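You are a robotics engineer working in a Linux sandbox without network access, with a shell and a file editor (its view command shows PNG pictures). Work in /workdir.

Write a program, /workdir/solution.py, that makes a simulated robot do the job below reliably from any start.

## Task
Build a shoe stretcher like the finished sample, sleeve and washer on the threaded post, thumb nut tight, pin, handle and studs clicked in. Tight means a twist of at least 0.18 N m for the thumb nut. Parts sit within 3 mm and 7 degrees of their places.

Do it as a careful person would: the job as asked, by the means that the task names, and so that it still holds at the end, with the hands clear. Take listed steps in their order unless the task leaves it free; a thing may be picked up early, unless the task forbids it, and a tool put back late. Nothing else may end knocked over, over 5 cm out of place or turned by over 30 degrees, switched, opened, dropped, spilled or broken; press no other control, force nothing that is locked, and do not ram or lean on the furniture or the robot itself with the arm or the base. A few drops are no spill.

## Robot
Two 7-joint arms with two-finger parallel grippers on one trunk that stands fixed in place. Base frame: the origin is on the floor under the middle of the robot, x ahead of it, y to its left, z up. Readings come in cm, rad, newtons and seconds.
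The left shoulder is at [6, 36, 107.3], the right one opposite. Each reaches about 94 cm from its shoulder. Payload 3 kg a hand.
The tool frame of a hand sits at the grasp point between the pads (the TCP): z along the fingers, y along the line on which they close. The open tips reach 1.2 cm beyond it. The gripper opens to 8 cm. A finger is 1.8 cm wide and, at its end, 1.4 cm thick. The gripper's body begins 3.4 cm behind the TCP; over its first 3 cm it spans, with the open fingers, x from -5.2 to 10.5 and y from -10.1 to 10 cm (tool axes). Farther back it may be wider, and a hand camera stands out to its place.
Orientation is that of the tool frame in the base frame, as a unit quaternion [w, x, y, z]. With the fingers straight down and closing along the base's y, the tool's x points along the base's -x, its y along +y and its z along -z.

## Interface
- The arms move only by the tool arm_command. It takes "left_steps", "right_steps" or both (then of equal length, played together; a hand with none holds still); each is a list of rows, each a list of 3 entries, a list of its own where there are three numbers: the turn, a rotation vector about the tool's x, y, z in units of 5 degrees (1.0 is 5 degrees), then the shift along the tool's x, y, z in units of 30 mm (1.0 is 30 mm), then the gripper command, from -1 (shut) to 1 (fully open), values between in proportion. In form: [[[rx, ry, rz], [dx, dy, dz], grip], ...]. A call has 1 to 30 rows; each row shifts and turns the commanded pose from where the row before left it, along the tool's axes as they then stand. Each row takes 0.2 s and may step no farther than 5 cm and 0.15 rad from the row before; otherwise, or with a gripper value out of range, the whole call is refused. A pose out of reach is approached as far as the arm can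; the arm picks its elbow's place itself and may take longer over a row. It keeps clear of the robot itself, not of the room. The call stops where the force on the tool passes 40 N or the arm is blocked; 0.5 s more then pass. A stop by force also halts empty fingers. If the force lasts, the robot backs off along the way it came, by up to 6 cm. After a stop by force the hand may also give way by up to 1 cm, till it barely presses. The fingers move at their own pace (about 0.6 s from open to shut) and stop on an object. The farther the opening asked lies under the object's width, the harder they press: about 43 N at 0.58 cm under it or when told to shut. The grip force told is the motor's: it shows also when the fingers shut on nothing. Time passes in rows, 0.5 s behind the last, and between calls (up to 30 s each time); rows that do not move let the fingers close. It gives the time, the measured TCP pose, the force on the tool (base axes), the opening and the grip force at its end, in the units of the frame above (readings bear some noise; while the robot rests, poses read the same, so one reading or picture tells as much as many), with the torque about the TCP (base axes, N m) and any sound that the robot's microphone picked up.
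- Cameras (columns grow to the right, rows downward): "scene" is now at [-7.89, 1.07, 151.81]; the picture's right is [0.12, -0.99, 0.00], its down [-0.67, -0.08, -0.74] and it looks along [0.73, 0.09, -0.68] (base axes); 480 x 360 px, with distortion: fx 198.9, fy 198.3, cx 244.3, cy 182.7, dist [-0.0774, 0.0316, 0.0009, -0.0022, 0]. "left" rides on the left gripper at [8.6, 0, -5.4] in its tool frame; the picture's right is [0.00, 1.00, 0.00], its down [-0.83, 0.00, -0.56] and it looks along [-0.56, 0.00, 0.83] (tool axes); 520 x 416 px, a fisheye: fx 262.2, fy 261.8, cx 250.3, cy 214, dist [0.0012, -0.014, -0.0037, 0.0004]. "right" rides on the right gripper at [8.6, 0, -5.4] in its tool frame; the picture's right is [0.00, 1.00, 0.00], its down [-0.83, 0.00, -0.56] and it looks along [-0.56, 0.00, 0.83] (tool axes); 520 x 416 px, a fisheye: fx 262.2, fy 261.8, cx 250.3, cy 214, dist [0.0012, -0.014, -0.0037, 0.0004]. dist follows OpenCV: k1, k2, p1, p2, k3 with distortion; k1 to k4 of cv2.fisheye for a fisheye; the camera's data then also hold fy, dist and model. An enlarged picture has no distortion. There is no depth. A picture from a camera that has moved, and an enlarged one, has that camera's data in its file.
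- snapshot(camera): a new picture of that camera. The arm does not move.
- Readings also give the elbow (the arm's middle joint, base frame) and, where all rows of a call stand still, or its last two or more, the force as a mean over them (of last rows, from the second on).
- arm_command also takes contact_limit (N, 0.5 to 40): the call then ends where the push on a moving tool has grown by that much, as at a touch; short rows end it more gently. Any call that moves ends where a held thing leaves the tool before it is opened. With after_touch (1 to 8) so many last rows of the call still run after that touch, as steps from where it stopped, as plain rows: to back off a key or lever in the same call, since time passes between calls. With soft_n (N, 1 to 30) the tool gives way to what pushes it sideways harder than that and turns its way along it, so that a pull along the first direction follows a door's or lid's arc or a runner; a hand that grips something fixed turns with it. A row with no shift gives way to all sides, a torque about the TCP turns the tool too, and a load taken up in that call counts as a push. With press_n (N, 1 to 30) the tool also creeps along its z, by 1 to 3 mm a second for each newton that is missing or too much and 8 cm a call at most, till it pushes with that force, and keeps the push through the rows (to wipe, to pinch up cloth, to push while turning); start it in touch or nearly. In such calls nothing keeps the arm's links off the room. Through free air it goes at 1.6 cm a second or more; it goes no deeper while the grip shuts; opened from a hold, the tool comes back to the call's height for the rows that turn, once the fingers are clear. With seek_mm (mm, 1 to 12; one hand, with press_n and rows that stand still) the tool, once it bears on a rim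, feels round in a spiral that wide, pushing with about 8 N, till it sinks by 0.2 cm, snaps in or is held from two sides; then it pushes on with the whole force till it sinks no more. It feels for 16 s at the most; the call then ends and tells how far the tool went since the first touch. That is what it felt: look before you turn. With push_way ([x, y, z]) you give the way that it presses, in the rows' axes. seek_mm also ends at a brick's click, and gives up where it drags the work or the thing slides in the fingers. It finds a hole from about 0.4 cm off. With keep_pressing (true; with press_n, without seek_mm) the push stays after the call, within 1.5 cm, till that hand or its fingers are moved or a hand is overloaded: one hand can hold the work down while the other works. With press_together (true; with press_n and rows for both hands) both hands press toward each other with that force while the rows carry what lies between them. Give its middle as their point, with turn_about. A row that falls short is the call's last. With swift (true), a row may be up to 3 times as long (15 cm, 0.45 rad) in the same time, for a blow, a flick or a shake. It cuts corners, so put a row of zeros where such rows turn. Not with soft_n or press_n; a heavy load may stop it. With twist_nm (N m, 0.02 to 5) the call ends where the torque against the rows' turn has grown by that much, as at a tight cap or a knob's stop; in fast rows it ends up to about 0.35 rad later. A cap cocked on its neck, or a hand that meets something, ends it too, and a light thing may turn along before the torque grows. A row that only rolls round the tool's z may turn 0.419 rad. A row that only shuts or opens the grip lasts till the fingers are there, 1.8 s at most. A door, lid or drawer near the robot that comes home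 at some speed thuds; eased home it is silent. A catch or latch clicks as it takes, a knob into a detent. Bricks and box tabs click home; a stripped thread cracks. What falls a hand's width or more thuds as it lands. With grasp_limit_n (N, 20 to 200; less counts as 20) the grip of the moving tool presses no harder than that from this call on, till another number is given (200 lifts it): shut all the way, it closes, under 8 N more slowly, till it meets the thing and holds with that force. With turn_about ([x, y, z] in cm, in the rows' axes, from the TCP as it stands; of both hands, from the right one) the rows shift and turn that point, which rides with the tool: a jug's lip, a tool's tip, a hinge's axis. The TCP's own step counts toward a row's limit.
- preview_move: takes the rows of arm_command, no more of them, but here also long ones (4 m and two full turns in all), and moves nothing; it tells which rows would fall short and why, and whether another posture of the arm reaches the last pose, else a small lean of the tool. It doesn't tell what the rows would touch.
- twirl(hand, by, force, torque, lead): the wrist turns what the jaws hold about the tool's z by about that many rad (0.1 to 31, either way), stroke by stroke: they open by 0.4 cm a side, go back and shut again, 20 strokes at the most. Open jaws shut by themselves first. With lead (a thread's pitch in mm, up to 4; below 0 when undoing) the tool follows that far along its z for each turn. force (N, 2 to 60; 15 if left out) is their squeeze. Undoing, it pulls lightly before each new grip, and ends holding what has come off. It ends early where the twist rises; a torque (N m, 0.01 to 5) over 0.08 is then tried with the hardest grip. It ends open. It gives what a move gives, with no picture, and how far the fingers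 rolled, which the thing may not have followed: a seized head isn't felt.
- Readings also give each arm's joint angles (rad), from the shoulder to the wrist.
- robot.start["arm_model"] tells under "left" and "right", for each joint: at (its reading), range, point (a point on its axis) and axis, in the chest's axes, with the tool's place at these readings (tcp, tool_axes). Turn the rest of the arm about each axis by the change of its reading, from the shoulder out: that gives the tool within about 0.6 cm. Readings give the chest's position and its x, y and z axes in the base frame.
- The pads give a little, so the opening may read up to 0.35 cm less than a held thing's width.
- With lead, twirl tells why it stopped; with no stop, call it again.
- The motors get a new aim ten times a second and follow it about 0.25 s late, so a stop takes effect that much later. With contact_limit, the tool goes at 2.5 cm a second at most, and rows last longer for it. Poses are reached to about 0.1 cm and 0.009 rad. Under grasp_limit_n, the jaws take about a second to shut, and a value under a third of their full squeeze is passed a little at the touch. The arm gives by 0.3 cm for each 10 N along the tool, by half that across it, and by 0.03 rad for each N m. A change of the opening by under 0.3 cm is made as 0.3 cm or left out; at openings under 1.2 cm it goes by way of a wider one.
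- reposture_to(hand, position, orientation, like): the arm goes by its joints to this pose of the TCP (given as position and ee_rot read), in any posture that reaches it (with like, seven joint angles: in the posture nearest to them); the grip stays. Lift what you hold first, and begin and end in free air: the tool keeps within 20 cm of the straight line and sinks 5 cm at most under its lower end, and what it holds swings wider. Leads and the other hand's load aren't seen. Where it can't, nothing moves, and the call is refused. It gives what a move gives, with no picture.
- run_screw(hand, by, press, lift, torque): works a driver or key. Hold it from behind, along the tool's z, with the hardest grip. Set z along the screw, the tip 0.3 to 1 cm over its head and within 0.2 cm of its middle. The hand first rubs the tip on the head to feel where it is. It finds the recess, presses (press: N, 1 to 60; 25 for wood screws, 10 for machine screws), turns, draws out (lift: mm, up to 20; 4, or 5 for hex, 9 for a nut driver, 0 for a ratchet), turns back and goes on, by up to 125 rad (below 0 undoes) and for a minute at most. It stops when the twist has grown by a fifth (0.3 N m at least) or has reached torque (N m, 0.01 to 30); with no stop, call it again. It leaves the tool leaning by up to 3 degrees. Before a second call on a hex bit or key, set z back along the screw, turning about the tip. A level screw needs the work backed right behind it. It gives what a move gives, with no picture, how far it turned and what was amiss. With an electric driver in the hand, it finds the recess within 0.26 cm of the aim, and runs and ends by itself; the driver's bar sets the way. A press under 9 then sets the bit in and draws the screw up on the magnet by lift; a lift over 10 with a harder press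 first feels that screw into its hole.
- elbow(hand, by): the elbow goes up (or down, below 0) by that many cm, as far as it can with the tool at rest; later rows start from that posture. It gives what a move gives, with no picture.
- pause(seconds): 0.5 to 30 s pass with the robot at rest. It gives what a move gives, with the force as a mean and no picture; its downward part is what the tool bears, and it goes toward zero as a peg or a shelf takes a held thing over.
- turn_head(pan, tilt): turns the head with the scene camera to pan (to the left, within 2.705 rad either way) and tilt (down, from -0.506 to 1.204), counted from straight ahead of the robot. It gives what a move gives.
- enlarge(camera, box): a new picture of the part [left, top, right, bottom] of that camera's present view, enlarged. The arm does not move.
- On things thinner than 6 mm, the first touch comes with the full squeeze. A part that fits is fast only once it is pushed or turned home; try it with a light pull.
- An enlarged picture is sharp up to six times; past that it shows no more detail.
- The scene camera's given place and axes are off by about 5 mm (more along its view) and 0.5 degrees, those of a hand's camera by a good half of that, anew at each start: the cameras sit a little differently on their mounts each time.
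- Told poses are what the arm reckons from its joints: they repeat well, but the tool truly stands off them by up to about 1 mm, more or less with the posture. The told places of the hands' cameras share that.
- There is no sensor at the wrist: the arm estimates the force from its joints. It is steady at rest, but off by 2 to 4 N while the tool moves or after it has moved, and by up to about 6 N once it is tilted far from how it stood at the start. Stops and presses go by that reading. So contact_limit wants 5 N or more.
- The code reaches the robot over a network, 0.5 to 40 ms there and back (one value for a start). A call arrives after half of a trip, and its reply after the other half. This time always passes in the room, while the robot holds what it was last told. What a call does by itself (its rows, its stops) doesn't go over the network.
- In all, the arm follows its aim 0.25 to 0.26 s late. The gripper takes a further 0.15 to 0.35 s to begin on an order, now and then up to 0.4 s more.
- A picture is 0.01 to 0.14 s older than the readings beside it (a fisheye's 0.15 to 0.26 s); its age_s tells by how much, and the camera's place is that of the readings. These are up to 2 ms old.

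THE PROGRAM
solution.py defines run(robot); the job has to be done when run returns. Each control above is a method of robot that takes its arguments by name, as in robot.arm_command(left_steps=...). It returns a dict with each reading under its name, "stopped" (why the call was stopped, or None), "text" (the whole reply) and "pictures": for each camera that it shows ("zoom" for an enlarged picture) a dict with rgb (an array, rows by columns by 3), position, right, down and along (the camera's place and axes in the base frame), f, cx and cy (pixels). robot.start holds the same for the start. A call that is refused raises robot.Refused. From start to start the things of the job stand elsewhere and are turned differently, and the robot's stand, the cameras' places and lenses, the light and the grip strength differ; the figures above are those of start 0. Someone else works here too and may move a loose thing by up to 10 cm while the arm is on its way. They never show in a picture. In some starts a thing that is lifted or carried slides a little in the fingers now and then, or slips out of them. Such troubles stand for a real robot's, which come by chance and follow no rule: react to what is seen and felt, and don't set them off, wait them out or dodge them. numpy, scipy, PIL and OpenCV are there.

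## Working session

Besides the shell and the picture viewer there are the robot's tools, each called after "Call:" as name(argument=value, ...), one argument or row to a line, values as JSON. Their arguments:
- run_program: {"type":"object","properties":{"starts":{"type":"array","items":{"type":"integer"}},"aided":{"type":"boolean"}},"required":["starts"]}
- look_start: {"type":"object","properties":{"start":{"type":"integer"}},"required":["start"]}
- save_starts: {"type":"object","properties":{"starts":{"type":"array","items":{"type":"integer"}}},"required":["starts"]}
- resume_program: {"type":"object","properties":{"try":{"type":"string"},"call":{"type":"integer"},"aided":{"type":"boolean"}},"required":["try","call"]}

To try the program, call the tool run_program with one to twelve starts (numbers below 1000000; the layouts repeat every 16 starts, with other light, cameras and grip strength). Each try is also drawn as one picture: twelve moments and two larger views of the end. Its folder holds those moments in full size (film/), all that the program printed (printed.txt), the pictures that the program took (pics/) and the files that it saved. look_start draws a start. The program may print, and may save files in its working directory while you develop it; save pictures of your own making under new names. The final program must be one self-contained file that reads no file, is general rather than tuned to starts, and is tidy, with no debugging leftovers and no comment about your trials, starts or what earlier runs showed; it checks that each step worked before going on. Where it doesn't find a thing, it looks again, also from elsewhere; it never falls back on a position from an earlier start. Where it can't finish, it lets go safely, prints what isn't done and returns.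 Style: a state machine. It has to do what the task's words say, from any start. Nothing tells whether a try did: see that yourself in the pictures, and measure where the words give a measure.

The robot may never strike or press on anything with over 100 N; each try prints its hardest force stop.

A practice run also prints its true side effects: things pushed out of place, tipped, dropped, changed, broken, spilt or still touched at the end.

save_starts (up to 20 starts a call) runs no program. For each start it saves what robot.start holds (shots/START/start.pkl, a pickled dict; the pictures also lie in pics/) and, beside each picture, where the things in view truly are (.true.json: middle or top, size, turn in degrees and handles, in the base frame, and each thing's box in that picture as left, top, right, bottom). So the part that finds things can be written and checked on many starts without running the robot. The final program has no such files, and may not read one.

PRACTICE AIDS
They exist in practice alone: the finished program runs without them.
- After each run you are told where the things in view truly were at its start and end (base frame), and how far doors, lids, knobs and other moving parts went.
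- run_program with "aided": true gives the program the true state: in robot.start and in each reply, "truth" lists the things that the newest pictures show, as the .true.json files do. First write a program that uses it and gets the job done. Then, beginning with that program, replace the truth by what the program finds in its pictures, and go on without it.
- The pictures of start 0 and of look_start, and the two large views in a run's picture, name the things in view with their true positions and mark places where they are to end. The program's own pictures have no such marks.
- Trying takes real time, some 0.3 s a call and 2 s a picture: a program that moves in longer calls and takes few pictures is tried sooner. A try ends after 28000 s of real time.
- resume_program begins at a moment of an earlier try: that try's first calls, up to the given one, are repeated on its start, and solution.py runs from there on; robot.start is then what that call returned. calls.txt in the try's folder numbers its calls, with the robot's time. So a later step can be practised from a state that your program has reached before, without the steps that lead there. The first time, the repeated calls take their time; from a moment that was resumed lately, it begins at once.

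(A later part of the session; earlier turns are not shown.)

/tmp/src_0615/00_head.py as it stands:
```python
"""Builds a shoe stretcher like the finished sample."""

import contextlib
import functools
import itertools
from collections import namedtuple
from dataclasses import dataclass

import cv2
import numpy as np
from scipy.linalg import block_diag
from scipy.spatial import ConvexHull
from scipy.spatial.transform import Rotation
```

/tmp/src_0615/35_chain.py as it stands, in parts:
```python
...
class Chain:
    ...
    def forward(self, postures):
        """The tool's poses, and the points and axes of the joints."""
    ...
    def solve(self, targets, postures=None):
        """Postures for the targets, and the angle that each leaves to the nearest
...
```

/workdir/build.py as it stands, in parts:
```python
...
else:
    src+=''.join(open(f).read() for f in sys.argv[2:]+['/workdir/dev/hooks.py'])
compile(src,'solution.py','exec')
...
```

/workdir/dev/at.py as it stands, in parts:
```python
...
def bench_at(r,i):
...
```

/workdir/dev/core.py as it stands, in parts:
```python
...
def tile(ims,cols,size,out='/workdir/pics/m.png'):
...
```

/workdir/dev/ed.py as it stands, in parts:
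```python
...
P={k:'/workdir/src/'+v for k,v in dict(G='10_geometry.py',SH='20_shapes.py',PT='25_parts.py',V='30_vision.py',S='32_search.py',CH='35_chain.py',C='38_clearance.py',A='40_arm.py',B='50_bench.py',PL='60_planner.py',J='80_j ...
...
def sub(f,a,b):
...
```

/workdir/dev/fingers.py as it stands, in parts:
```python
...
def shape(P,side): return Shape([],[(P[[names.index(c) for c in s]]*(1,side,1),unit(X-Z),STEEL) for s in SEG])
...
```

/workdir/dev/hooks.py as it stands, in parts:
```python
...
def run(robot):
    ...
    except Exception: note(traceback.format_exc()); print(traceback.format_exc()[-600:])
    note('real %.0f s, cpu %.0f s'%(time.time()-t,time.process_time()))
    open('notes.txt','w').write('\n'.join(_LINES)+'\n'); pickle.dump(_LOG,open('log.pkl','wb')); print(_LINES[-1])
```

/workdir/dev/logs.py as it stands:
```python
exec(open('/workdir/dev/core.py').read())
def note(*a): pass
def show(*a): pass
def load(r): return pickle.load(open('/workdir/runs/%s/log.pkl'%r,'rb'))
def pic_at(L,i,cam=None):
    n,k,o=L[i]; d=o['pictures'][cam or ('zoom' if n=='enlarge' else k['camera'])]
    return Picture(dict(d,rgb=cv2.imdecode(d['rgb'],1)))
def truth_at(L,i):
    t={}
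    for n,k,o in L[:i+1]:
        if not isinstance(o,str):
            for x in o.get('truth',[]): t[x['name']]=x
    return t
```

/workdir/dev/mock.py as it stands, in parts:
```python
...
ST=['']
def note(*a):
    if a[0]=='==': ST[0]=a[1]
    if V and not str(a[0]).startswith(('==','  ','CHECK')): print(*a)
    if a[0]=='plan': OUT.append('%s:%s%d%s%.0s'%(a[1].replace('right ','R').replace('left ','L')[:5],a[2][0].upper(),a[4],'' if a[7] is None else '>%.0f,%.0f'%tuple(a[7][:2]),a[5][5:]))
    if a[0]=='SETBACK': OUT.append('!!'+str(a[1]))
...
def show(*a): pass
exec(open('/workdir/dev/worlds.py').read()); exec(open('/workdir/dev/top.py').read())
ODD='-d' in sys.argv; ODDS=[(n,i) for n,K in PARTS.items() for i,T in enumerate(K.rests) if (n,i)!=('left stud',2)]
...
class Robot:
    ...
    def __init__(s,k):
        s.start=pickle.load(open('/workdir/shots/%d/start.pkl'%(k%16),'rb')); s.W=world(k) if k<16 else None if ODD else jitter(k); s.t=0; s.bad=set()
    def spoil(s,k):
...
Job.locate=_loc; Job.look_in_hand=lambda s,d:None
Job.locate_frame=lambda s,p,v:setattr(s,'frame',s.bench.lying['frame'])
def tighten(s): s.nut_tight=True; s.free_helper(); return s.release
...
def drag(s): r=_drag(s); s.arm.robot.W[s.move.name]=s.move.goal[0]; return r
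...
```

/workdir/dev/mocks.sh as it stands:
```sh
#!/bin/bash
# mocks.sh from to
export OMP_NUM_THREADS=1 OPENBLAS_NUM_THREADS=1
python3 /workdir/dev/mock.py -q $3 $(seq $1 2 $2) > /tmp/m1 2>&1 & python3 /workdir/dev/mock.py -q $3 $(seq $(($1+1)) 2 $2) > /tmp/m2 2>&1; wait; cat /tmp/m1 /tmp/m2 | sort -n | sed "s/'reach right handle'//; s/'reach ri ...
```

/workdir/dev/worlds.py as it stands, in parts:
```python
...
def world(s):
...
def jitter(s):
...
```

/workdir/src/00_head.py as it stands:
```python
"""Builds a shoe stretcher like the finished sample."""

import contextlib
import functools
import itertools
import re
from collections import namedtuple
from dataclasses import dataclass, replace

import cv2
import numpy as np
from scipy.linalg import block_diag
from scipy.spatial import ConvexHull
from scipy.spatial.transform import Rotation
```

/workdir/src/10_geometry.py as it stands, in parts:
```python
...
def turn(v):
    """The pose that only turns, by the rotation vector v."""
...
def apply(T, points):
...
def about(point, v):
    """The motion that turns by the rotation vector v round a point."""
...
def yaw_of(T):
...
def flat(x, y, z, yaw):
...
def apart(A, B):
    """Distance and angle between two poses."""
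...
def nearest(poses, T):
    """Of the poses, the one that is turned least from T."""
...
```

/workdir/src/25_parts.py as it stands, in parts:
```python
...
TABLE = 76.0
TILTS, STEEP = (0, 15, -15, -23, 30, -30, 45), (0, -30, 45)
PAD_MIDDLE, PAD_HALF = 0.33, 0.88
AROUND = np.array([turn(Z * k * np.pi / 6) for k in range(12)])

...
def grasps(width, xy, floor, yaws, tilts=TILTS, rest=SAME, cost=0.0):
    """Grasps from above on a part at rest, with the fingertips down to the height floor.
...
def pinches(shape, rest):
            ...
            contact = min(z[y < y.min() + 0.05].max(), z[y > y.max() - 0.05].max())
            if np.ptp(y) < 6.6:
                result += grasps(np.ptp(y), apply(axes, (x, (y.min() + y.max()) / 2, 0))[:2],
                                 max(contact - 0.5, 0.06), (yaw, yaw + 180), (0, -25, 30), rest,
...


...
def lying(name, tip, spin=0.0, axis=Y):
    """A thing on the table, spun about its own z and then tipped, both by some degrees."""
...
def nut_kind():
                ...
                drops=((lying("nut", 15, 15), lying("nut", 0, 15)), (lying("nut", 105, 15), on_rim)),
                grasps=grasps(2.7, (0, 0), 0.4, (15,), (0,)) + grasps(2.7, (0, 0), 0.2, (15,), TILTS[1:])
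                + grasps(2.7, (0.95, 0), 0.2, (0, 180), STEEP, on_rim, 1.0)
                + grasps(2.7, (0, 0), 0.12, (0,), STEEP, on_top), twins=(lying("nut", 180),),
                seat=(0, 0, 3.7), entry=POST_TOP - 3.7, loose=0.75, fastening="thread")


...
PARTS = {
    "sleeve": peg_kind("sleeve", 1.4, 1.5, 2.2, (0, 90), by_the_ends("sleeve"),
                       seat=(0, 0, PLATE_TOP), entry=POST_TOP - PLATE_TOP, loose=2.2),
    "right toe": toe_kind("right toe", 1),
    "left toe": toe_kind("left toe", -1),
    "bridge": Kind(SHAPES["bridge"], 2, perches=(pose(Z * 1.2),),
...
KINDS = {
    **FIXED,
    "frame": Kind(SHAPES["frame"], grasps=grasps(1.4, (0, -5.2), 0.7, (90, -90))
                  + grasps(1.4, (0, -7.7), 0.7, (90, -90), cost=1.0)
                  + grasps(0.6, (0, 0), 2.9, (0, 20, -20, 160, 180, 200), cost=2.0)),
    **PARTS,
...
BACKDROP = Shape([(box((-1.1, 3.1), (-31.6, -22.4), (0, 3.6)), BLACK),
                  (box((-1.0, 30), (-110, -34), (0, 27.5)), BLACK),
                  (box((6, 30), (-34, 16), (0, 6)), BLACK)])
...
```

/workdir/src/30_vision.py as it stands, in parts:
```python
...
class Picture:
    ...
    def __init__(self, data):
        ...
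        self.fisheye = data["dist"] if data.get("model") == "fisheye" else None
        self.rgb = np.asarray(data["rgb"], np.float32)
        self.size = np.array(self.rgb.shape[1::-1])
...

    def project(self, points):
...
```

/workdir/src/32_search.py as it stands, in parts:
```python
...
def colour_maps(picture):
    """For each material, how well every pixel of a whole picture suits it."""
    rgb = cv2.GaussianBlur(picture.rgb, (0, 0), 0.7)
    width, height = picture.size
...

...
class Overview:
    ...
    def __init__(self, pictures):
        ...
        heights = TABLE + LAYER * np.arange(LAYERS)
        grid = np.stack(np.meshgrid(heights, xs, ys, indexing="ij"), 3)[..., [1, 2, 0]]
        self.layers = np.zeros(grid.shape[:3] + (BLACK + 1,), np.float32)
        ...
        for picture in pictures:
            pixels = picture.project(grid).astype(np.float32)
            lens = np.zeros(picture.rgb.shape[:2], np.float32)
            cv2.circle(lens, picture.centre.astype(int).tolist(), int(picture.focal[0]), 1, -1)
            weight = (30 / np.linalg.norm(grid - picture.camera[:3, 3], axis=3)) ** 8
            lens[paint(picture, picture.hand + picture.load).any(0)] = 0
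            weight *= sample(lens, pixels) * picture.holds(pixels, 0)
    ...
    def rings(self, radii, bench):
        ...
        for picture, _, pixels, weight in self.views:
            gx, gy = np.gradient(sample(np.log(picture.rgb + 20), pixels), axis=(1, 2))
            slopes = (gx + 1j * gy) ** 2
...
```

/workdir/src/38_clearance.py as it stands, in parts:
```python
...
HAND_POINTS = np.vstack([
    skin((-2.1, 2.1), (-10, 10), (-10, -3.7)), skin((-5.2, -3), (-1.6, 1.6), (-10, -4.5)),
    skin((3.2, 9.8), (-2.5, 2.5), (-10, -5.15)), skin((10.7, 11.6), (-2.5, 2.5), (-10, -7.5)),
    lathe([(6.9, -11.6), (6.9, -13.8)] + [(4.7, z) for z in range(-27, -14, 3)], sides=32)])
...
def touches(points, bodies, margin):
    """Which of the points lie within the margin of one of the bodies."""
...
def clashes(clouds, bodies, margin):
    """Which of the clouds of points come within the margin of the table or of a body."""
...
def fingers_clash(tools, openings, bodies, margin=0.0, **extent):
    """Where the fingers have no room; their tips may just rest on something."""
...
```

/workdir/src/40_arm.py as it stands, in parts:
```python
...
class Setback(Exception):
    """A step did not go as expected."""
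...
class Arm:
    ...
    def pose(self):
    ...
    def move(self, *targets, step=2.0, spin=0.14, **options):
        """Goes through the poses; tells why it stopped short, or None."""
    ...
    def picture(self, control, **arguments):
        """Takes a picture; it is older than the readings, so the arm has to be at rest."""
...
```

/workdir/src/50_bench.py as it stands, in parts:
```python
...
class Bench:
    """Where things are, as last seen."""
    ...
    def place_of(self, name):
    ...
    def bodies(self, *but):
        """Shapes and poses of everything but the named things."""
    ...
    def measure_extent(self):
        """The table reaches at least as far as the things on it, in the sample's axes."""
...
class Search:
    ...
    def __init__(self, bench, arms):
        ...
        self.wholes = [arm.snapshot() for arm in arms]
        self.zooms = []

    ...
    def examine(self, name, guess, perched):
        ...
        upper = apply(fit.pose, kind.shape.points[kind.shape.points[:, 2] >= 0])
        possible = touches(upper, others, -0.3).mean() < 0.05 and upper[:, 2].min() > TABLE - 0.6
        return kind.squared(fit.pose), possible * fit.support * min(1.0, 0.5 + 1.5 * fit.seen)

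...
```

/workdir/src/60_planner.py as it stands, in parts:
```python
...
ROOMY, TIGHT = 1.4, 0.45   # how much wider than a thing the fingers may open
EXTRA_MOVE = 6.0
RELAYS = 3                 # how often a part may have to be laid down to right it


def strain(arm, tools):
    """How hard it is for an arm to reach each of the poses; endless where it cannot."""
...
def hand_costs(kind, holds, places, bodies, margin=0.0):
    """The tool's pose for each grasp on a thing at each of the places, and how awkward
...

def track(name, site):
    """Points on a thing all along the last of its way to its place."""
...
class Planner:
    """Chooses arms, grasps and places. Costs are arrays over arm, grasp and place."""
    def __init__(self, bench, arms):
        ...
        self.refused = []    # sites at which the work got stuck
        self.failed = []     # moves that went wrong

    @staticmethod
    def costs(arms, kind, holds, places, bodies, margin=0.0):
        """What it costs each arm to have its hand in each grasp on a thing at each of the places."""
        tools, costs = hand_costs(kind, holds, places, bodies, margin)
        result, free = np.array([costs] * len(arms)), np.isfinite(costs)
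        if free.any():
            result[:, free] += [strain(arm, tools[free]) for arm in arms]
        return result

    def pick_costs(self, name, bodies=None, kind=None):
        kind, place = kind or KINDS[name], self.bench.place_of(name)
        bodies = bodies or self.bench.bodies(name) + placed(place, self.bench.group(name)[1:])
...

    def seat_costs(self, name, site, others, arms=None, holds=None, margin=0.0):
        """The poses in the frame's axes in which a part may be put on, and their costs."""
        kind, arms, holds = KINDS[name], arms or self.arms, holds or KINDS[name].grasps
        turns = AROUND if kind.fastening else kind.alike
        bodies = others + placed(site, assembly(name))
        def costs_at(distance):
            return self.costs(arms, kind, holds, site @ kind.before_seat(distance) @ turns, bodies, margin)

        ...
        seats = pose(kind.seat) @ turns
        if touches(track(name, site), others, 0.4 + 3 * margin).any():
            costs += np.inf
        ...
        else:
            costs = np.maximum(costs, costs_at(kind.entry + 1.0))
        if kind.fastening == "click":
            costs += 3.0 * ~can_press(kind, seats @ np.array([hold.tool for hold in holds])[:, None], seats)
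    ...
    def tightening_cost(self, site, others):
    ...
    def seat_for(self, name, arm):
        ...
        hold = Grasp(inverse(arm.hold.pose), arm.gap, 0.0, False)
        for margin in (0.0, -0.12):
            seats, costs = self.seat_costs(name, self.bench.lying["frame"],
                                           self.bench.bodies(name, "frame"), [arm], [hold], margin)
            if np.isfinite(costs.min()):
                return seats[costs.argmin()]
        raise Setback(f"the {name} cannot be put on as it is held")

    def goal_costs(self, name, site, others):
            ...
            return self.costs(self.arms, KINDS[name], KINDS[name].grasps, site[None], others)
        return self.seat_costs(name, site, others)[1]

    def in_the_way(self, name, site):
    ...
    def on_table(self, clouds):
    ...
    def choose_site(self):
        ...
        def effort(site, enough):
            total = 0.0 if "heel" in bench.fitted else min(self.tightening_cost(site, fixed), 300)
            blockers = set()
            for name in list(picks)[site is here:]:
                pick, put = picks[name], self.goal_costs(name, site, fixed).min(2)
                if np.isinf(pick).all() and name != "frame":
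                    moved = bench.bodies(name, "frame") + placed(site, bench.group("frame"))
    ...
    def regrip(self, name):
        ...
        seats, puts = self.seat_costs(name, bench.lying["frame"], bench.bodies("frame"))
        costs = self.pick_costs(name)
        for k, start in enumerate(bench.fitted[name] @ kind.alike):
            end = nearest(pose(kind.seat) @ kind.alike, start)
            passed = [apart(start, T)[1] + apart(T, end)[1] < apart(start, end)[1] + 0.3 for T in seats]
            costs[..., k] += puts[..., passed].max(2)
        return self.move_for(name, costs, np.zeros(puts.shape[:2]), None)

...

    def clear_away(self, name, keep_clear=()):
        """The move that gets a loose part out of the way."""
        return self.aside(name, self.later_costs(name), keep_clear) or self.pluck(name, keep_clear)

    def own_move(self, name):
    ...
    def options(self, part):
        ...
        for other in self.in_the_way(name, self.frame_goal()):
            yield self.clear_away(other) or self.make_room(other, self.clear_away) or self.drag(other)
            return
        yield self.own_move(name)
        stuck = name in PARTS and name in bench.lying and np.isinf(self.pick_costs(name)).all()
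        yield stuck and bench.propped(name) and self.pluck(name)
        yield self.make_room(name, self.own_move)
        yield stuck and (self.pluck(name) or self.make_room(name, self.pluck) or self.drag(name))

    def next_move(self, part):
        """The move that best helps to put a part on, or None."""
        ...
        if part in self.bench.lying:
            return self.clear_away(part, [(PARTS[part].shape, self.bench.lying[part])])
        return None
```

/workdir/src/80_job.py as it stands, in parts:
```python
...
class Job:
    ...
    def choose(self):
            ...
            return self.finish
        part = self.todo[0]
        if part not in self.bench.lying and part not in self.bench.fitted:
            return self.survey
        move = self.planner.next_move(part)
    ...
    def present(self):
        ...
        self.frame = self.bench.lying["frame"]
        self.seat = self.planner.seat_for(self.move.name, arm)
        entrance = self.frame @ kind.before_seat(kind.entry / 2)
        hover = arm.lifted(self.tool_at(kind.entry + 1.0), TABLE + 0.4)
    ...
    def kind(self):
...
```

```bash
cd /workdir && cat > /tmp/e.py <<'EOF'
exec(open('/workdir/dev/ed.py').read())
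# planner
sub(PL,'''RELAYS = 3                 # how often a part may have to be laid down to right it
''','''RELAYS = 3                 # how often a part may have to be laid down to right it
NARROW = -0.12             # the margin for the fingers where nothing goes with the usual room
DRIFT = pose(1.2 * X)      # how the frame may get pushed away in the course of the work
''')
sub(PL,'''        self.failed = []     # moves that went wrong

    @staticmethod
    def costs(arms, kind, holds, places, bodies, margin=0.0):''','''        self.failed = []     # moves that went wrong
        self.margin = 0.0

    def narrowly(self, plan, *arguments):
        """Makes a plan, if need be with less room round the hand."""
        result = plan(*arguments)
        if result is None:
            self.margin = NARROW
            result = plan(*arguments)
            self.margin = 0.0
        return result

    def costs(self, arms, kind, holds, places, bodies):''')
sub(PL,'tools, costs = hand_costs(kind, holds, places, bodies, margin)','tools, costs = hand_costs(kind, holds, places, bodies, self.margin)')
sub(PL,'arms=None, holds=None, margin=0.0):','arms=None, holds=None):')
sub(PL,'turns = AROUND if kind.fastening else kind.alike','turns = ALL_AROUND if kind.fastening and kind.turns < 12 else kind.alike')
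sub(PL,'@ turns, bodies, margin)','@ turns, bodies)')
sub(PL,'others, 0.4 + 3 * margin).any()','others, 0.4 + 3 * self.margin).any()')
sub(PL,'''        for margin in (0.0, -0.12):
            seats, costs = self.seat_costs(name, self.bench.lying["frame"],
                                           self.bench.bodies(name, "frame"), [arm], [hold], margin)
            if np.isfinite(costs.min()):
                return seats[costs.argmin()]
        raise Setback(f"the {name} cannot be put on as it is held")
''','''        seats, costs = self.seat_costs(name, self.bench.lying["frame"], self.bench.bodies(name, "frame"),
                                       [arm], [hold])
        return seats[costs.argmin()] if np.isfinite(costs.min()) else None
''')
sub(J,'''        self.seat = self.planner.seat_for(self.move.name, arm)
''','''        self.seat = self.planner.narrowly(self.planner.seat_for, self.move.name, arm)
        if self.seat is None:
            raise Setback(f"the {self.move.name} cannot be put on as it is held")
''')
sub(PL,'''            total = 0.0 if "heel" in bench.fitted else min(self.tightening_cost(site, fixed), 300)
            blockers = set()
            for name in list(picks)[site is here:]:
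                pick, put = picks[name], self.goal_costs(name, site, fixed).min(2)
''','''            total, blockers = 0.0, set()
            if "heel" not in bench.fitted:
                total = min(self.tightening_cost(site, fixed), 300)
                total += 3 * EXTRA_MOVE * np.isinf(self.tightening_cost(DRIFT @ site, fixed))
            for name in list(picks)[site is here:]:
                pick, put = picks[name], self.goal_costs(name, site, fixed).min(2)
                if name in PARTS:
                    put += 2 * EXTRA_MOVE * np.isinf(self.goal_costs(name, DRIFT @ site, fixed).min(2))
''')
sub(PL,'''    def clear_away(self, name, keep_clear=()):
        """The move that gets a loose part out of the way."""
        return self.aside(name, self.later_costs(name), keep_clear) or self.pluck(name, keep_clear)
''','''    def clear_away(self, name, keep_clear=()):
        """The move that gets a loose part out of the way."""
        return self.narrowly(self.aside, name, self.later_costs(name), keep_clear)
''')
sub(PL,'''            yield self.clear_away(other) or self.make_room(other, self.clear_away) or self.drag(other)
            return
''','''            yield self.clear_away(other) or self.make_room(other, self.clear_away)
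            yield self.pluck(other) or self.make_room(other, self.pluck) or self.drag(other)
            return
''')
sub(PL,'''        yield self.make_room(name, self.own_move)
''','''        yield self.make_room(name, self.own_move)
        yield self.narrowly(self.own_move, name)
        yield self.make_room(name, functools.partial(self.narrowly, self.own_move))
''')
sub(PL,'''            return self.clear_away(part, [(PARTS[part].shape, self.bench.lying[part])])
''','''            itself = [(PARTS[part].shape, self.bench.lying[part])]
            return self.clear_away(part, itself) or self.pluck(part, itself)
''')
# parts
sub(PT,'AROUND = np.array([turn(Z * k * np.pi / 6) for k in range(12)])','''ALL_AROUND = np.array([turn(Z * k * np.pi / 18) for k in range(36)])
AROUND = ALL_AROUND[::3]''')
sub(PT,'''            if np.ptp(y) < 6.6:
''','''            inner = points[np.abs(points[:, 0] - x) < PAD_HALF / 2, 1]
            if inner.size and np.ptp(y) < min(np.ptp(inner) + 0.15, 6.6):
''')
sub(PT,'''                grasps=grasps(2.7, (0, 0), 0.4, (15,), (0,)) + grasps(2.7, (0, 0), 0.2, (15,), TILTS[1:])
''','''                grasps=grasps(2.7, (0, 0), 0.4, (15,), (0,)) + grasps(2.7, (0, 0), 0.2, (15,), TILTS[1:])
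                + grasps(2.8, (0, 0), 0.2, (7, 23), (-30, 30, 45), cost=1.5)
''')
# search
sub(B,'''        possible = touches(upper, others, -0.3).mean() < 0.05 and upper[:, 2].min() > TABLE - 0.6
''','''        possible = (touches(upper, self.bench.bodies("backdrop"), -0.3).mean() < 0.05
                    and upper[:, 2].min() > TABLE - 0.6)
''')
sub(B,'self.zooms = []','self.zooms = deque(maxlen=12)')
sub('src/00_head.py','import namedtuple','import deque, namedtuple')
sub(S,'''            pixels = picture.project(grid).astype(np.float32)
''','''            pixels = np.array([picture.project(layer) for layer in grid], np.float32)
''')
sub(S,'''            weight = (30 / np.linalg.norm(grid - picture.camera[:3, 3], axis=3)) ** 8
''','''            weight = (30 / np.linalg.norm(grid - np.float32(picture.camera[:3, 3]), axis=3)) ** 8
''')
sub(S,'''grid = np.stack(np.meshgrid(heights, xs, ys, indexing="ij"), 3)[..., [1, 2, 0]]''','''grid = np.array([np.dstack(np.meshgrid(xs, ys, z, indexing="ij")) for z in heights], np.float32)''')
sub(V,'self.rgb = np.asarray(data["rgb"], np.float32)','self.rgb = np.asarray(data["rgb"], np.uint8)')
sub(S,'cv2.GaussianBlur(picture.rgb, (0, 0), 0.7)','cv2.GaussianBlur(np.float32(picture.rgb), (0, 0), 0.7)')
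sub(S,'np.log(picture.rgb + 20)','np.log(np.float32(picture.rgb) + 20)')
sub(J,'''        part = self.todo[0]
''','''        part = self.todo[0]
        note("BENCH", (dict(self.bench.lying), dict(self.bench.fitted), self.bench.extent, self.planner.site))  #DEV
''')
sub('dev/hooks.py','''def note(*a):
''','''_BE=[]
def note(*a):
    if a[0]=='BENCH': return _BE.append((_N[0],a[1]))
''')
sub('dev/hooks.py',"pickle.dump(_LOG,open('log.pkl','wb'));","pickle.dump(_LOG,open('log.pkl','wb')); pickle.dump(_BE,open('benches.pkl','wb'));")
sub('dev/hooks.py',"cpu %.0f s'%(time.time()-t,time.process_time())","cpu %.0f s, %d MB'%(time.time()-t,time.process_time(),__import__('resource').getrusage(0).ru_maxrss//1024)")
sub('dev/mock.py',"startswith(('==','  ','CHECK'))","startswith(('==','  ','CHECK','BENCH'))")
sub('dev/mock.py',"s.W=world(k) if k<16 else None if ODD else jitter(k);","s.W=world(k) if k<16 else None if ODD else noisy(k) if '-n' in sys.argv else jitter(k); s.r=np.random.default_rng(k);")
sub('dev/mock.py',"Job.locate_frame=lambda s,p,v:setattr(s,'frame',s.bench.lying['frame'])","""def _lf(s,p,v):
    R=s.arm.robot
    if '-n' in sys.argv and ST[0]=='check':
        s.bench.lying['frame']=R.W['frame']=s.bench.lying['frame']@flat(*R.r.normal(0,.17,2),0,R.r.normal(0,.013)); R.W.update({m:s.bench.place_of(m) for m in s.bench.fitted})
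    s.frame=s.bench.lying['frame']
Job.locate_frame=_lf""")
open('dev/worlds.py','a').write('''
def noisy(s):
    r=np.random.default_rng(s); W=world(s%16); B=Bench(); B.lying=W; B.measure_extent(); P=Planner(B,[])
    for n in('sample','frame','sleeve','nut','heel','left toe','right toe','handle'):
        if n=='handle' and W[n][2,3]>77: continue
        W[n]=pose((*r.normal(0,.08,2),0))@about(apply(W[n],KINDS[n].shape.middle),Z*r.normal(0,{'sleeve':1,'nut':.06}.get(n,.006)))@W[n]
    n=r.choice(['sleeve','nut','heel','left toe','right toe','handle','',''])
    for i in range(99*(n!='' and W[n][2,3]<77)):
        a=r.uniform(0,6.3); T=pose(r.uniform(3,10)*np.array([np.cos(a),np.sin(a),0]))@about(apply(W[n],KINDS[n].shape.middle),Z*r.normal(0,.3))@W[n]; p=apply(T,KINDS[n].shape.points)
        if P.on_table(p[None]+X*2)[0] and not touches(p,B.bodies(n),1.0).any(): W[n]=T; break
    return W
''')
EOF
python3 /tmp/e.py && python3 build.py dev && export OMP_NUM_THREADS=1 OPENBLAS_NUM_THREADS=1 && python3 - <<'EOF'
import subprocess,os
p=subprocess.Popen(['python3','dev/replay.py','025_start25']); _,_,r=os.wait4(p.pid,0); print(r.ru_maxrss//1024,'MB')
EOF
timeout 500 sh dev/mocks.sh 0 15 | cut -c1-200
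```

```text
2514 lines
UNKNOWN ATTR {'getrusage', 'ru_maxrss'}
025_start25 sample .92, sample .99, peg block .98, frame .92, right toe .00, left toe .99, heel .96, bridge .97, rest block .00, right stud .00, left stud .00, handle .81, nut .99, sleeve .97, pin .08, washer .93, ('plan', 'frame', 'right')
400 MB
0  ok 348s cpu 22  45.4 heel:R10>66,-10 handl:R16>70,-16
1  ok 311s cpu 13  23.8 handl:R13>63,-32
2  ok 285s cpu 12  18.1
3  ok 337s cpu 31  344.6 frame:R1>72,3 handl:R15>62,17
4  ok 345s cpu 31  342.2 frame:R0>64,2 handl:L9>62,18
5  ok 307s cpu 13  27.3 handl:L13>47,-16
6  ok 409s cpu 31  1242.4 Ltoe:L4>65,-16 frame:L67>72,24 handl:R7>78,-7
7  ok 319s cpu 14  19.1 handl:R13>65,-22
8  ok 343s cpu 15  23.2 handl:R34>80,-26
9  ok 362s cpu 30  51.2 frame:R8>74,2 handl:R43>67,-24
10  ok 324s cpu 17  10.6 heel:R7>55,-31
11  ok 338s cpu 29  339.2 nut:R0>62,-14 frame:L7>57,14 handl:R31>56,-15
12  ok 313s cpu 13  20.9 handl:R19>58,-33
13  ok 320s cpu 14  28.0 handl:R22>74,-20
14  ok 311s cpu 13  26.0 handl:R16>64,-16
15  ok 319s cpu 32  337.9 frame:L42>60,7 handl:R7>58,-25
```

```bash
cd /workdir && sed -i "s/__import__('resource').getrusage(0).ru_maxrss\/\/1024/int(re.search(r'VmHWM:\\\\s+(\\\\d+)',open('\/proc\/self\/status').read())[1])\/\/1024/" dev/hooks.py && python3 build.py dev; grep -n VmHWM dev/hooks.py | cut -c1-200; python3 - <<'EOF'
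exec(open('/workdir/dev/at.py').read())
b,p=bench_at('031_start96',218); K=KINDS['nut']; s0=b.lying['frame']; a=p.arms[1]
for d in (-3,-2,-1.5,-1,-.6,-.3,0,.3,.6):
    T=pose(X*d)@s0@pose(K.seat)@AROUND[6:]@K.grasps[0].tool; q,e=a.chain.solve(T)
    print(d,'%.1f'%np.linalg.norm((T[0,:3,3]-a.chain.shoulder)[:2]),e,q[2],np.linalg.norm((a.chain.forward(q)[0]-T)[:,:3,3],axis=1).max().round(2))
L=load('031_start96')
print([o['right_joint angles'] for n,k,o in L if n=='twirl'][::3])
EOF
python3 dev/mock.py -v 0 | grep "^site" | head -12 | tr '\n' ';'; grep "frame sup" runs/031_start96/notes.txt | head -16 | sed 's/.*seen .... //; s/moved.*//' | tr '\n' ' '
```

```text
2514 lines
-3 77.9 [0.51 0.51 0.51 0.51 0.51 0.51] [ 0.5   1.1   0.09  1.01 -0.1   1.04 -0.69] 0.0
-2 78.8 [0.41 0.41 0.41 0.41 0.41 0.41] [ 0.5   1.15  0.08  0.91 -0.09  1.08 -0.71] 0.0
-1.5 79.2 [0.35 0.35 0.35 0.35 0.35 0.35] [ 0.5   1.18  0.08  0.85 -0.08  1.11 -0.71] 0.0
-1 79.6 [0.28 0.28 0.28 0.28 0.28 0.28] [ 0.51  1.22  0.07  0.78 -0.07  1.14 -0.72] 0.0
-0.6 80.0 [0.21 0.21 0.21 0.21 0.21 0.21] [ 0.51  1.26  0.07  0.71 -0.07  1.17 -0.73] 0.0
-0.3 80.3 [0.15 0.15 0.15 0.15 0.15 0.15] [ 0.51  1.29  0.06  0.65 -0.06  1.2  -0.73] 0.0
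0 80.5 [0.03 0.03 0.03 0.03 0.03 0.03] [ 0.52  1.35  0.05  0.53 -0.06  1.26 -0.74] 0.01
0.3 80.8 [-1. -1. -1. -1. -1. -1.] [ 0.52  1.4   0.05  0.5  -0.05  1.3  -0.74] 3.42
0.6 81.0 [-1. -1. -1. -1. -1. -1.] [ 0.52  1.43  0.04  0.5  -0.04  1.32 -0.75] 6.51
[[0.478, 1.285, 0.147, 0.656, -0.155, 1.203, -0.569], [0.457, 1.332, 0.225, 0.586, -0.232, 1.239, -0.66]]
site here 45.4;site [68.5 10.4] 180 45.6;site [71.5 10.4] 180 53.8;site [75.5  0.4] 180 330.8;site [75.5  6.4] 180 332.2;site [75.5 -5.6] 180 339.6;site [69.5 16.4] 180 336.8;site [75.5 12.4] 180 332.2;site [72.5 16.4] 180 336.8;site [78.5  0.4] 180 333.0;site [ 75.5 -11.6] 180 339.6;[75.02  4.81 75.9 ]  [75.28  5.07 75.91]  [75.25  5.07 75.91]  [75.26  5.07 75.92]  [75.24  5.   75.89]  [75.26  4.97 75.88]  [75.27  4.99 75.9 ]  [75.28  4.93 75.93]  [75.3   4.94 75.94]  [75.3   4.95 75.94]  [75.32  4.97 75.94]  [75.33  4.93 75.95]  [75.35  4.94 75.96]  [75.29  4.92 75.96]  [75.22  4.91 75.97]  [75.23  4.89 75.97]  
```

```bash
cd /workdir && sed -i 's/total += 3 \* EXTRA_MOVE \* np.isinf(self.tightening_cost/total += 5 * EXTRA_MOVE * np.isinf(self.tightening_cost/' src/60_planner.py && python3 build.py dev && (sh dev/mocks.sh 0 0 > /tmp/n0; sh dev/mocks.sh 16 143 -n > /tmp/n1 2>&1; cat /tmp/n0; grep -c " ok " /tmp/n1; grep -v " ok [0-9]*s cpu [0-9]*  " /tmp/n1 | cut -c1-240)
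```

```text
2514 lines
Still running in the background as job /tmp/bash_jobs.1000/f07e737e4f83 (pid 10344).
```

```bash
cat /tmp/bash_jobs.1000/f07e737e4f83/stdout; awk '{n=gsub(/>/,">"); if(n>=4) print}' /tmp/n1 | cut -c1-200
```

```text
2514 lines
0  ok 390s cpu 24  57.4 sleev:L0>74,-2 frame:L1>69,10 heel:R10>76,-4 handl:R16>75,-10
127
47  ok 332s cpu 36 {"HAND heel slide ['sample']"} 355.9 frame:L42>62,9 handl:R7>57,-23
55  TODO ['handle'] 246s cpu 18  19.1 handl:R13>65,-22 1.4 !!there is no way to put the handle on
83  ok 343s cpu 28 {"HAND heel slide ['sample']"} 356.9 frame:R0>71,9 handl:R18>73,-23
84  ok 330s cpu 30 {"FINGER heel slide ['peg block']"} 359.7 frame:R14>69,2 handl:R9>64,-30
132  ok 322s cpu 37 {"FINGER heel slide ['peg block']"} 354.2 frame:R0>64,2 handl:R9>64,-29
16  ok 389s cpu 26  56.3 sleev:L0>74,-2 frame:L1>69,10 heel:R9>66,-10 handl:R16>75,-12
32  ok 383s cpu 27  57.2 sleev:L0>74,-2 frame:L1>69,10 heel:R10>78,0 handl:R34>75,-10
64  ok 408s cpu 25  58.9 sleev:L0>73,-2 frame:L1>68,10 bridg:L6>69,-10 heel:R10>69,-10 handl:R16>74,-13
80  ok 374s cpu 22  57.3 sleev:L0>73,-2 frame:L1>69,10 heel:R10>69,-12 handl:R16>75,-12
96  ok 390s cpu 26  56.5 sleev:L0>73,-4 frame:L1>68,11 heel:R20>65,-9 handl:R16>75,-12
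112  ok 374s cpu 26  57.5 sleev:L0>73,-4 frame:L1>69,10 heel:R10>75,-4 handl:R16>75,-12
118  ok 420s cpu 33  1255.4 Ltoe:L4>65,-16 frame:L67>72,24 nut:R0>73,-4 handl:R7>78,-5
128  ok 381s cpu 24  57.6 sleev:L0>73,-1 frame:L1>68,11 heel:R10>77,1 handl:R16>75,-12
```

```bash
cd /workdir && cat dev/stuck.py | head -12; python3 - <<'EOF'
exec(open('/workdir/dev/at.py').read())
b,p=bench_at('031_start103',10); b.lying,b.fitted,b.extent,p.site,_=pickle.load(open('/tmp/stuck55.pkl','rb'))
print(b.lying['frame'][:3,3],np.degrees(yaw_of(b.lying['frame'])),b.fitted['handle'][:3,3],np.degrees(yaw_of(b.fitted['handle'])))
seats,puts=p.seat_costs('handle',b.lying['frame'],b.bodies('frame'))
for a in (0,1):
  for g in (0,1,2,3,4,5,6,8): print(a,g,''.join('o' if x else '.' for x in np.isfinite(puts[a,g])),np.isfinite(p.pick_costs('handle')[a,g]))
EOF
```

```text
"""stuck.py k [name]: why the planner is stuck"""
exec(open('/workdir/dev/core.py').read())
def note(*a): pass
def show(*a): pass
exec(open('/workdir/dev/worlds.py').read()); exec(open('/workdir/dev/top.py').read())
np.set_printoptions(precision=1)
def stuck(k):
    st=pickle.load(open('/workdir/shots/%d/start.pkl'%(k%16),'rb')); arms=[Arm(None,s,st) for s in('left','right')]
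    b=Bench(); p=Planner(b,arms); b.lying,b.fitted,b.extent,p.site,todo=pickle.load(open('/tmp/stuck%d.pkl'%k,'rb')); return b,p,todo
def why(b,p,name,place,own=()):
    kind=KINDS[name]; named=[(n,[(KINDS[n].shape,T)]) for n,T in b.lying.items() if n!=name]+[('backdrop',[(BACKDROP,b.lying['sample'])]),('own',list(own))]; out={}
    for i,g in enumerate(kind.grasps):
[77.87  9.16 76.  ] -1.1875584405583912 [  0.  -17.6   4.8] 50.0
0 0 .................................... [False False]
0 1 .................ooo................ [False False]
0 2 oo...........................ooooooo [False False]
0 3 ooo.........................oooooooo [False False]
0 4 .........oo.oooooooooo.............. [False False]
0 5 oooo.......................ooooooooo [False False]
0 6 .........oooo....ooooo.............. [False False]
0 8 ...........oo....................... [False False]
1 0 oooo...ooooo.....ooooo....oooooooooo [False False]
1 1 .......oooooo....ooooo.....oo....... [False False]
1 2 oooo.....oo................ooooooooo [False False]
1 3 ooooo.......................oooooooo [False False]
1 4 ..........oooooooooo..o............. [False False]
1 5 oo..o.......................oooooooo [False False]
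1 6 ...........ooooooooo................ [False False]
1 8 .....o.............................. [False False]
```

```bash
cd /workdir && cat >> dev/at.py <<'EOF'
def why(b,p,name,T,w):
    named=[(n,[(KINDS[n].shape,b.place_of(n))]) for n in [*b.lying,*b.fitted] if n!=name]+[('backdrop',[(BACKDROP,b.lying['sample'])])]; hp=apply(T,HAND_POINTS)[None]
    if hp[0,:,2].min()<76.7: return 'low'
    return 'H%s F%s e%s'%([n for n,x in named if clashes(hp,x,.7)[0]],[n for n,x in named if fingers_clash(T[None],np.array([w+TIGHT]),x,stroke=TIGHT)[0]],np.array([a.chain.solve([T])[1][0] for a in p.arms]))
EOF
python3 - <<'EOF'
exec(open('/workdir/dev/at.py').read())
b,p=bench_at('031_start103',10); b.lying,b.fitted,b.extent,p.site,_=pickle.load(open('/tmp/stuck55.pkl','rb')); K=KINDS['handle']
for k in (3,4,5,6,7,23): print(k,why(b,p,'handle',b.lying['frame']@pose(K.seat)@ALL_AROUND[k]@K.grasps[0].tool,1.6))
print(b.lying['sample'][:3,3])
EOF
grep -h "shoe box\|sign" shots/7/pics/*.true.json | head -0; python3 - <<'EOF'
import json,glob
for s in (7,2,8):
  seen={}
  for f in glob.glob('/workdir/shots/%d/pics/*.true.json'%s):
    for t in json.load(open(f))['things']:
        if 'box' in t['name'] or 'sample' in t['name']: seen[(t['name'],tuple(t['centre']))]=(t['size'],t['yaw'])
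  for k,v in sorted(seen.items(),key=lambda x:-x[0][1][1])[:9]: print(s,k,v)
  break
EOF
```

```text
3 H[] F[] e[-1.    0.63]
4 H['backdrop'] F[] e[-1.    0.63]
5 H['backdrop'] F[] e[-1.    0.63]
6 H['backdrop'] F[] e[-1.    0.63]
7 H[] F[] e[-1.    0.63]
23 H['backdrop'] F[] e[-1.    0.15]
[86.08 19.22 76.  ]
7 ('finished sample stretcher', (86.0, 15.0, 78.8)) ([7.1, 28.9, 5.6], 0.0)
7 ('shoe box lid', (100.1, -24.9, 99.8)) ([19.0, 29.0, 6.2], -90.0)
```

```bash
cd /workdir && cat > /tmp/e.py <<'EOF'
exec(open('/workdir/dev/ed.py').read())
sub(PL,'''def track(name, site):''','''def turning_costs(kind, costs):
    """From the costs at all the seats, those of turning a part from each to the nearest true one."""
    step = costs.shape[2] // kind.turns
    spans = [sorted((k, round(k / step) * step)) for k in range(costs.shape[2])]
    return np.stack([costs.take(range(first, last + 1), 2, mode="wrap").max(2) for first, last in spans], 2)


def dead_ends(kind, costs):
    """An endless cost for the seats from which no grasp can turn a part true."""
    least = turning_costs(kind, costs).min((0, 1)).reshape(kind.turns, -1).min(0)
    return np.tile(np.where(np.isinf(least), np.inf, 0), kind.turns)


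def track(name, site):''')
sub(PL,'''            costs = np.maximum(costs, costs_at(kind.entry + 1.0))
''','''            costs = np.max([costs, *map(costs_at, np.linspace(0, kind.entry + 1.0, 4)[1:])], 0)
''')
sub(PL,'''        seats, costs = self.seat_costs(name, self.bench.lying["frame"], self.bench.bodies(name, "frame"),
                                       [arm], [hold])
''','''        scene = name, self.bench.lying["frame"], self.bench.bodies(name, "frame")
        seats, costs = self.seat_costs(*scene, [arm], [hold])
        if len(seats) > KINDS[name].turns:
            costs += dead_ends(KINDS[name], self.seat_costs(*scene)[1])
''')
sub(PL,'''        return self.seat_costs(name, site, others)[1]
''','''        costs = self.seat_costs(name, site, others)[1]
        return costs + dead_ends(KINDS[name], costs)
''')
sub(PL,'''        costs = self.pick_costs(name)
        for k, start in enumerate(bench.fitted[name] @ kind.alike):
            end = nearest(pose(kind.seat) @ kind.alike, start)
            passed = [apart(start, T)[1] + apart(T, end)[1] < apart(start, end)[1] + 0.3 for T in seats]
            costs[..., k] += puts[..., passed].max(2)
''','''        starts = [round(yaw_of(T) / (2 * np.pi) * len(seats)) for T in bench.fitted[name] @ kind.alike]
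        costs = self.pick_costs(name) + turning_costs(kind, puts)[..., starts]
''')
EOF
python3 /tmp/e.py && python3 build.py dev && export OMP_NUM_THREADS=1 OPENBLAS_NUM_THREADS=1; (python3 dev/mock.py -q -n 47 55 83 8 24 7 23 9 25 6 > /tmp/m1 2>&1 & python3 dev/mock.py -q -n 84 132 3 4 15 11 1 2 40 56 > /tmp/m2 2>&1; wait; cat /tmp/m1 /tmp/m2 | sed "s/'reach right handle'//; s/site here //g" | cut -c1-200)
```

```text
2527 lines
47  ok 335s cpu 42  355.9 frame:L42>62,9 handl:R7>57,-23
55  ok 333s cpu 19  19.6 handl:R13>63,-25
83  ok 341s cpu 38  368.9 frame:R0>71,9 handl:R18>73,-23
8  ok 338s cpu 22  23.2 handl:R34>80,-26
24  ok 342s cpu 16  24.2 handl:R34>80,-27
7  ok 321s cpu 17  19.6 handl:R13>65,-22
23  ok 313s cpu 17  19.5 handl:R31>71,-23
9  ok 359s cpu 35  63.2 frame:R8>74,2 handl:R43>69,-24
25  ok 356s cpu 31  62.6 frame:R0>74,2 handl:R43>68,-24
6  ok 406s cpu 35  1266.4 Ltoe:L4>65,-16 frame:L67>72,24 handl:R7>78,-5
84  ok 322s cpu 39  359.7 handl:R9>58,-35 frame:R0>68,-4
132  ok 321s cpu 41  354.2 frame:R0>64,2 handl:R9>64,-29
3  ok 342s cpu 47  368.6 frame:R1>72,3 handl:R15>64,-39
4  ok 346s cpu 37  354.2 frame:R0>64,2 handl:L9>62,18
15  ok 320s cpu 40  349.9 frame:L42>60,7 handl:R7>58,-25
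11  ok 337s cpu 34  351.2 nut:R0>62,-14 frame:L7>57,14 handl:R31>56,-15
1  ok 330s cpu 18  23.8 Ltoe:L0>73,15 handl:R13>63,-32
2  ok 286s cpu 13  18.1
40  ok 339s cpu 14  23.2 handl:R34>79,-26
56  ok 327s cpu 13  20.1
```

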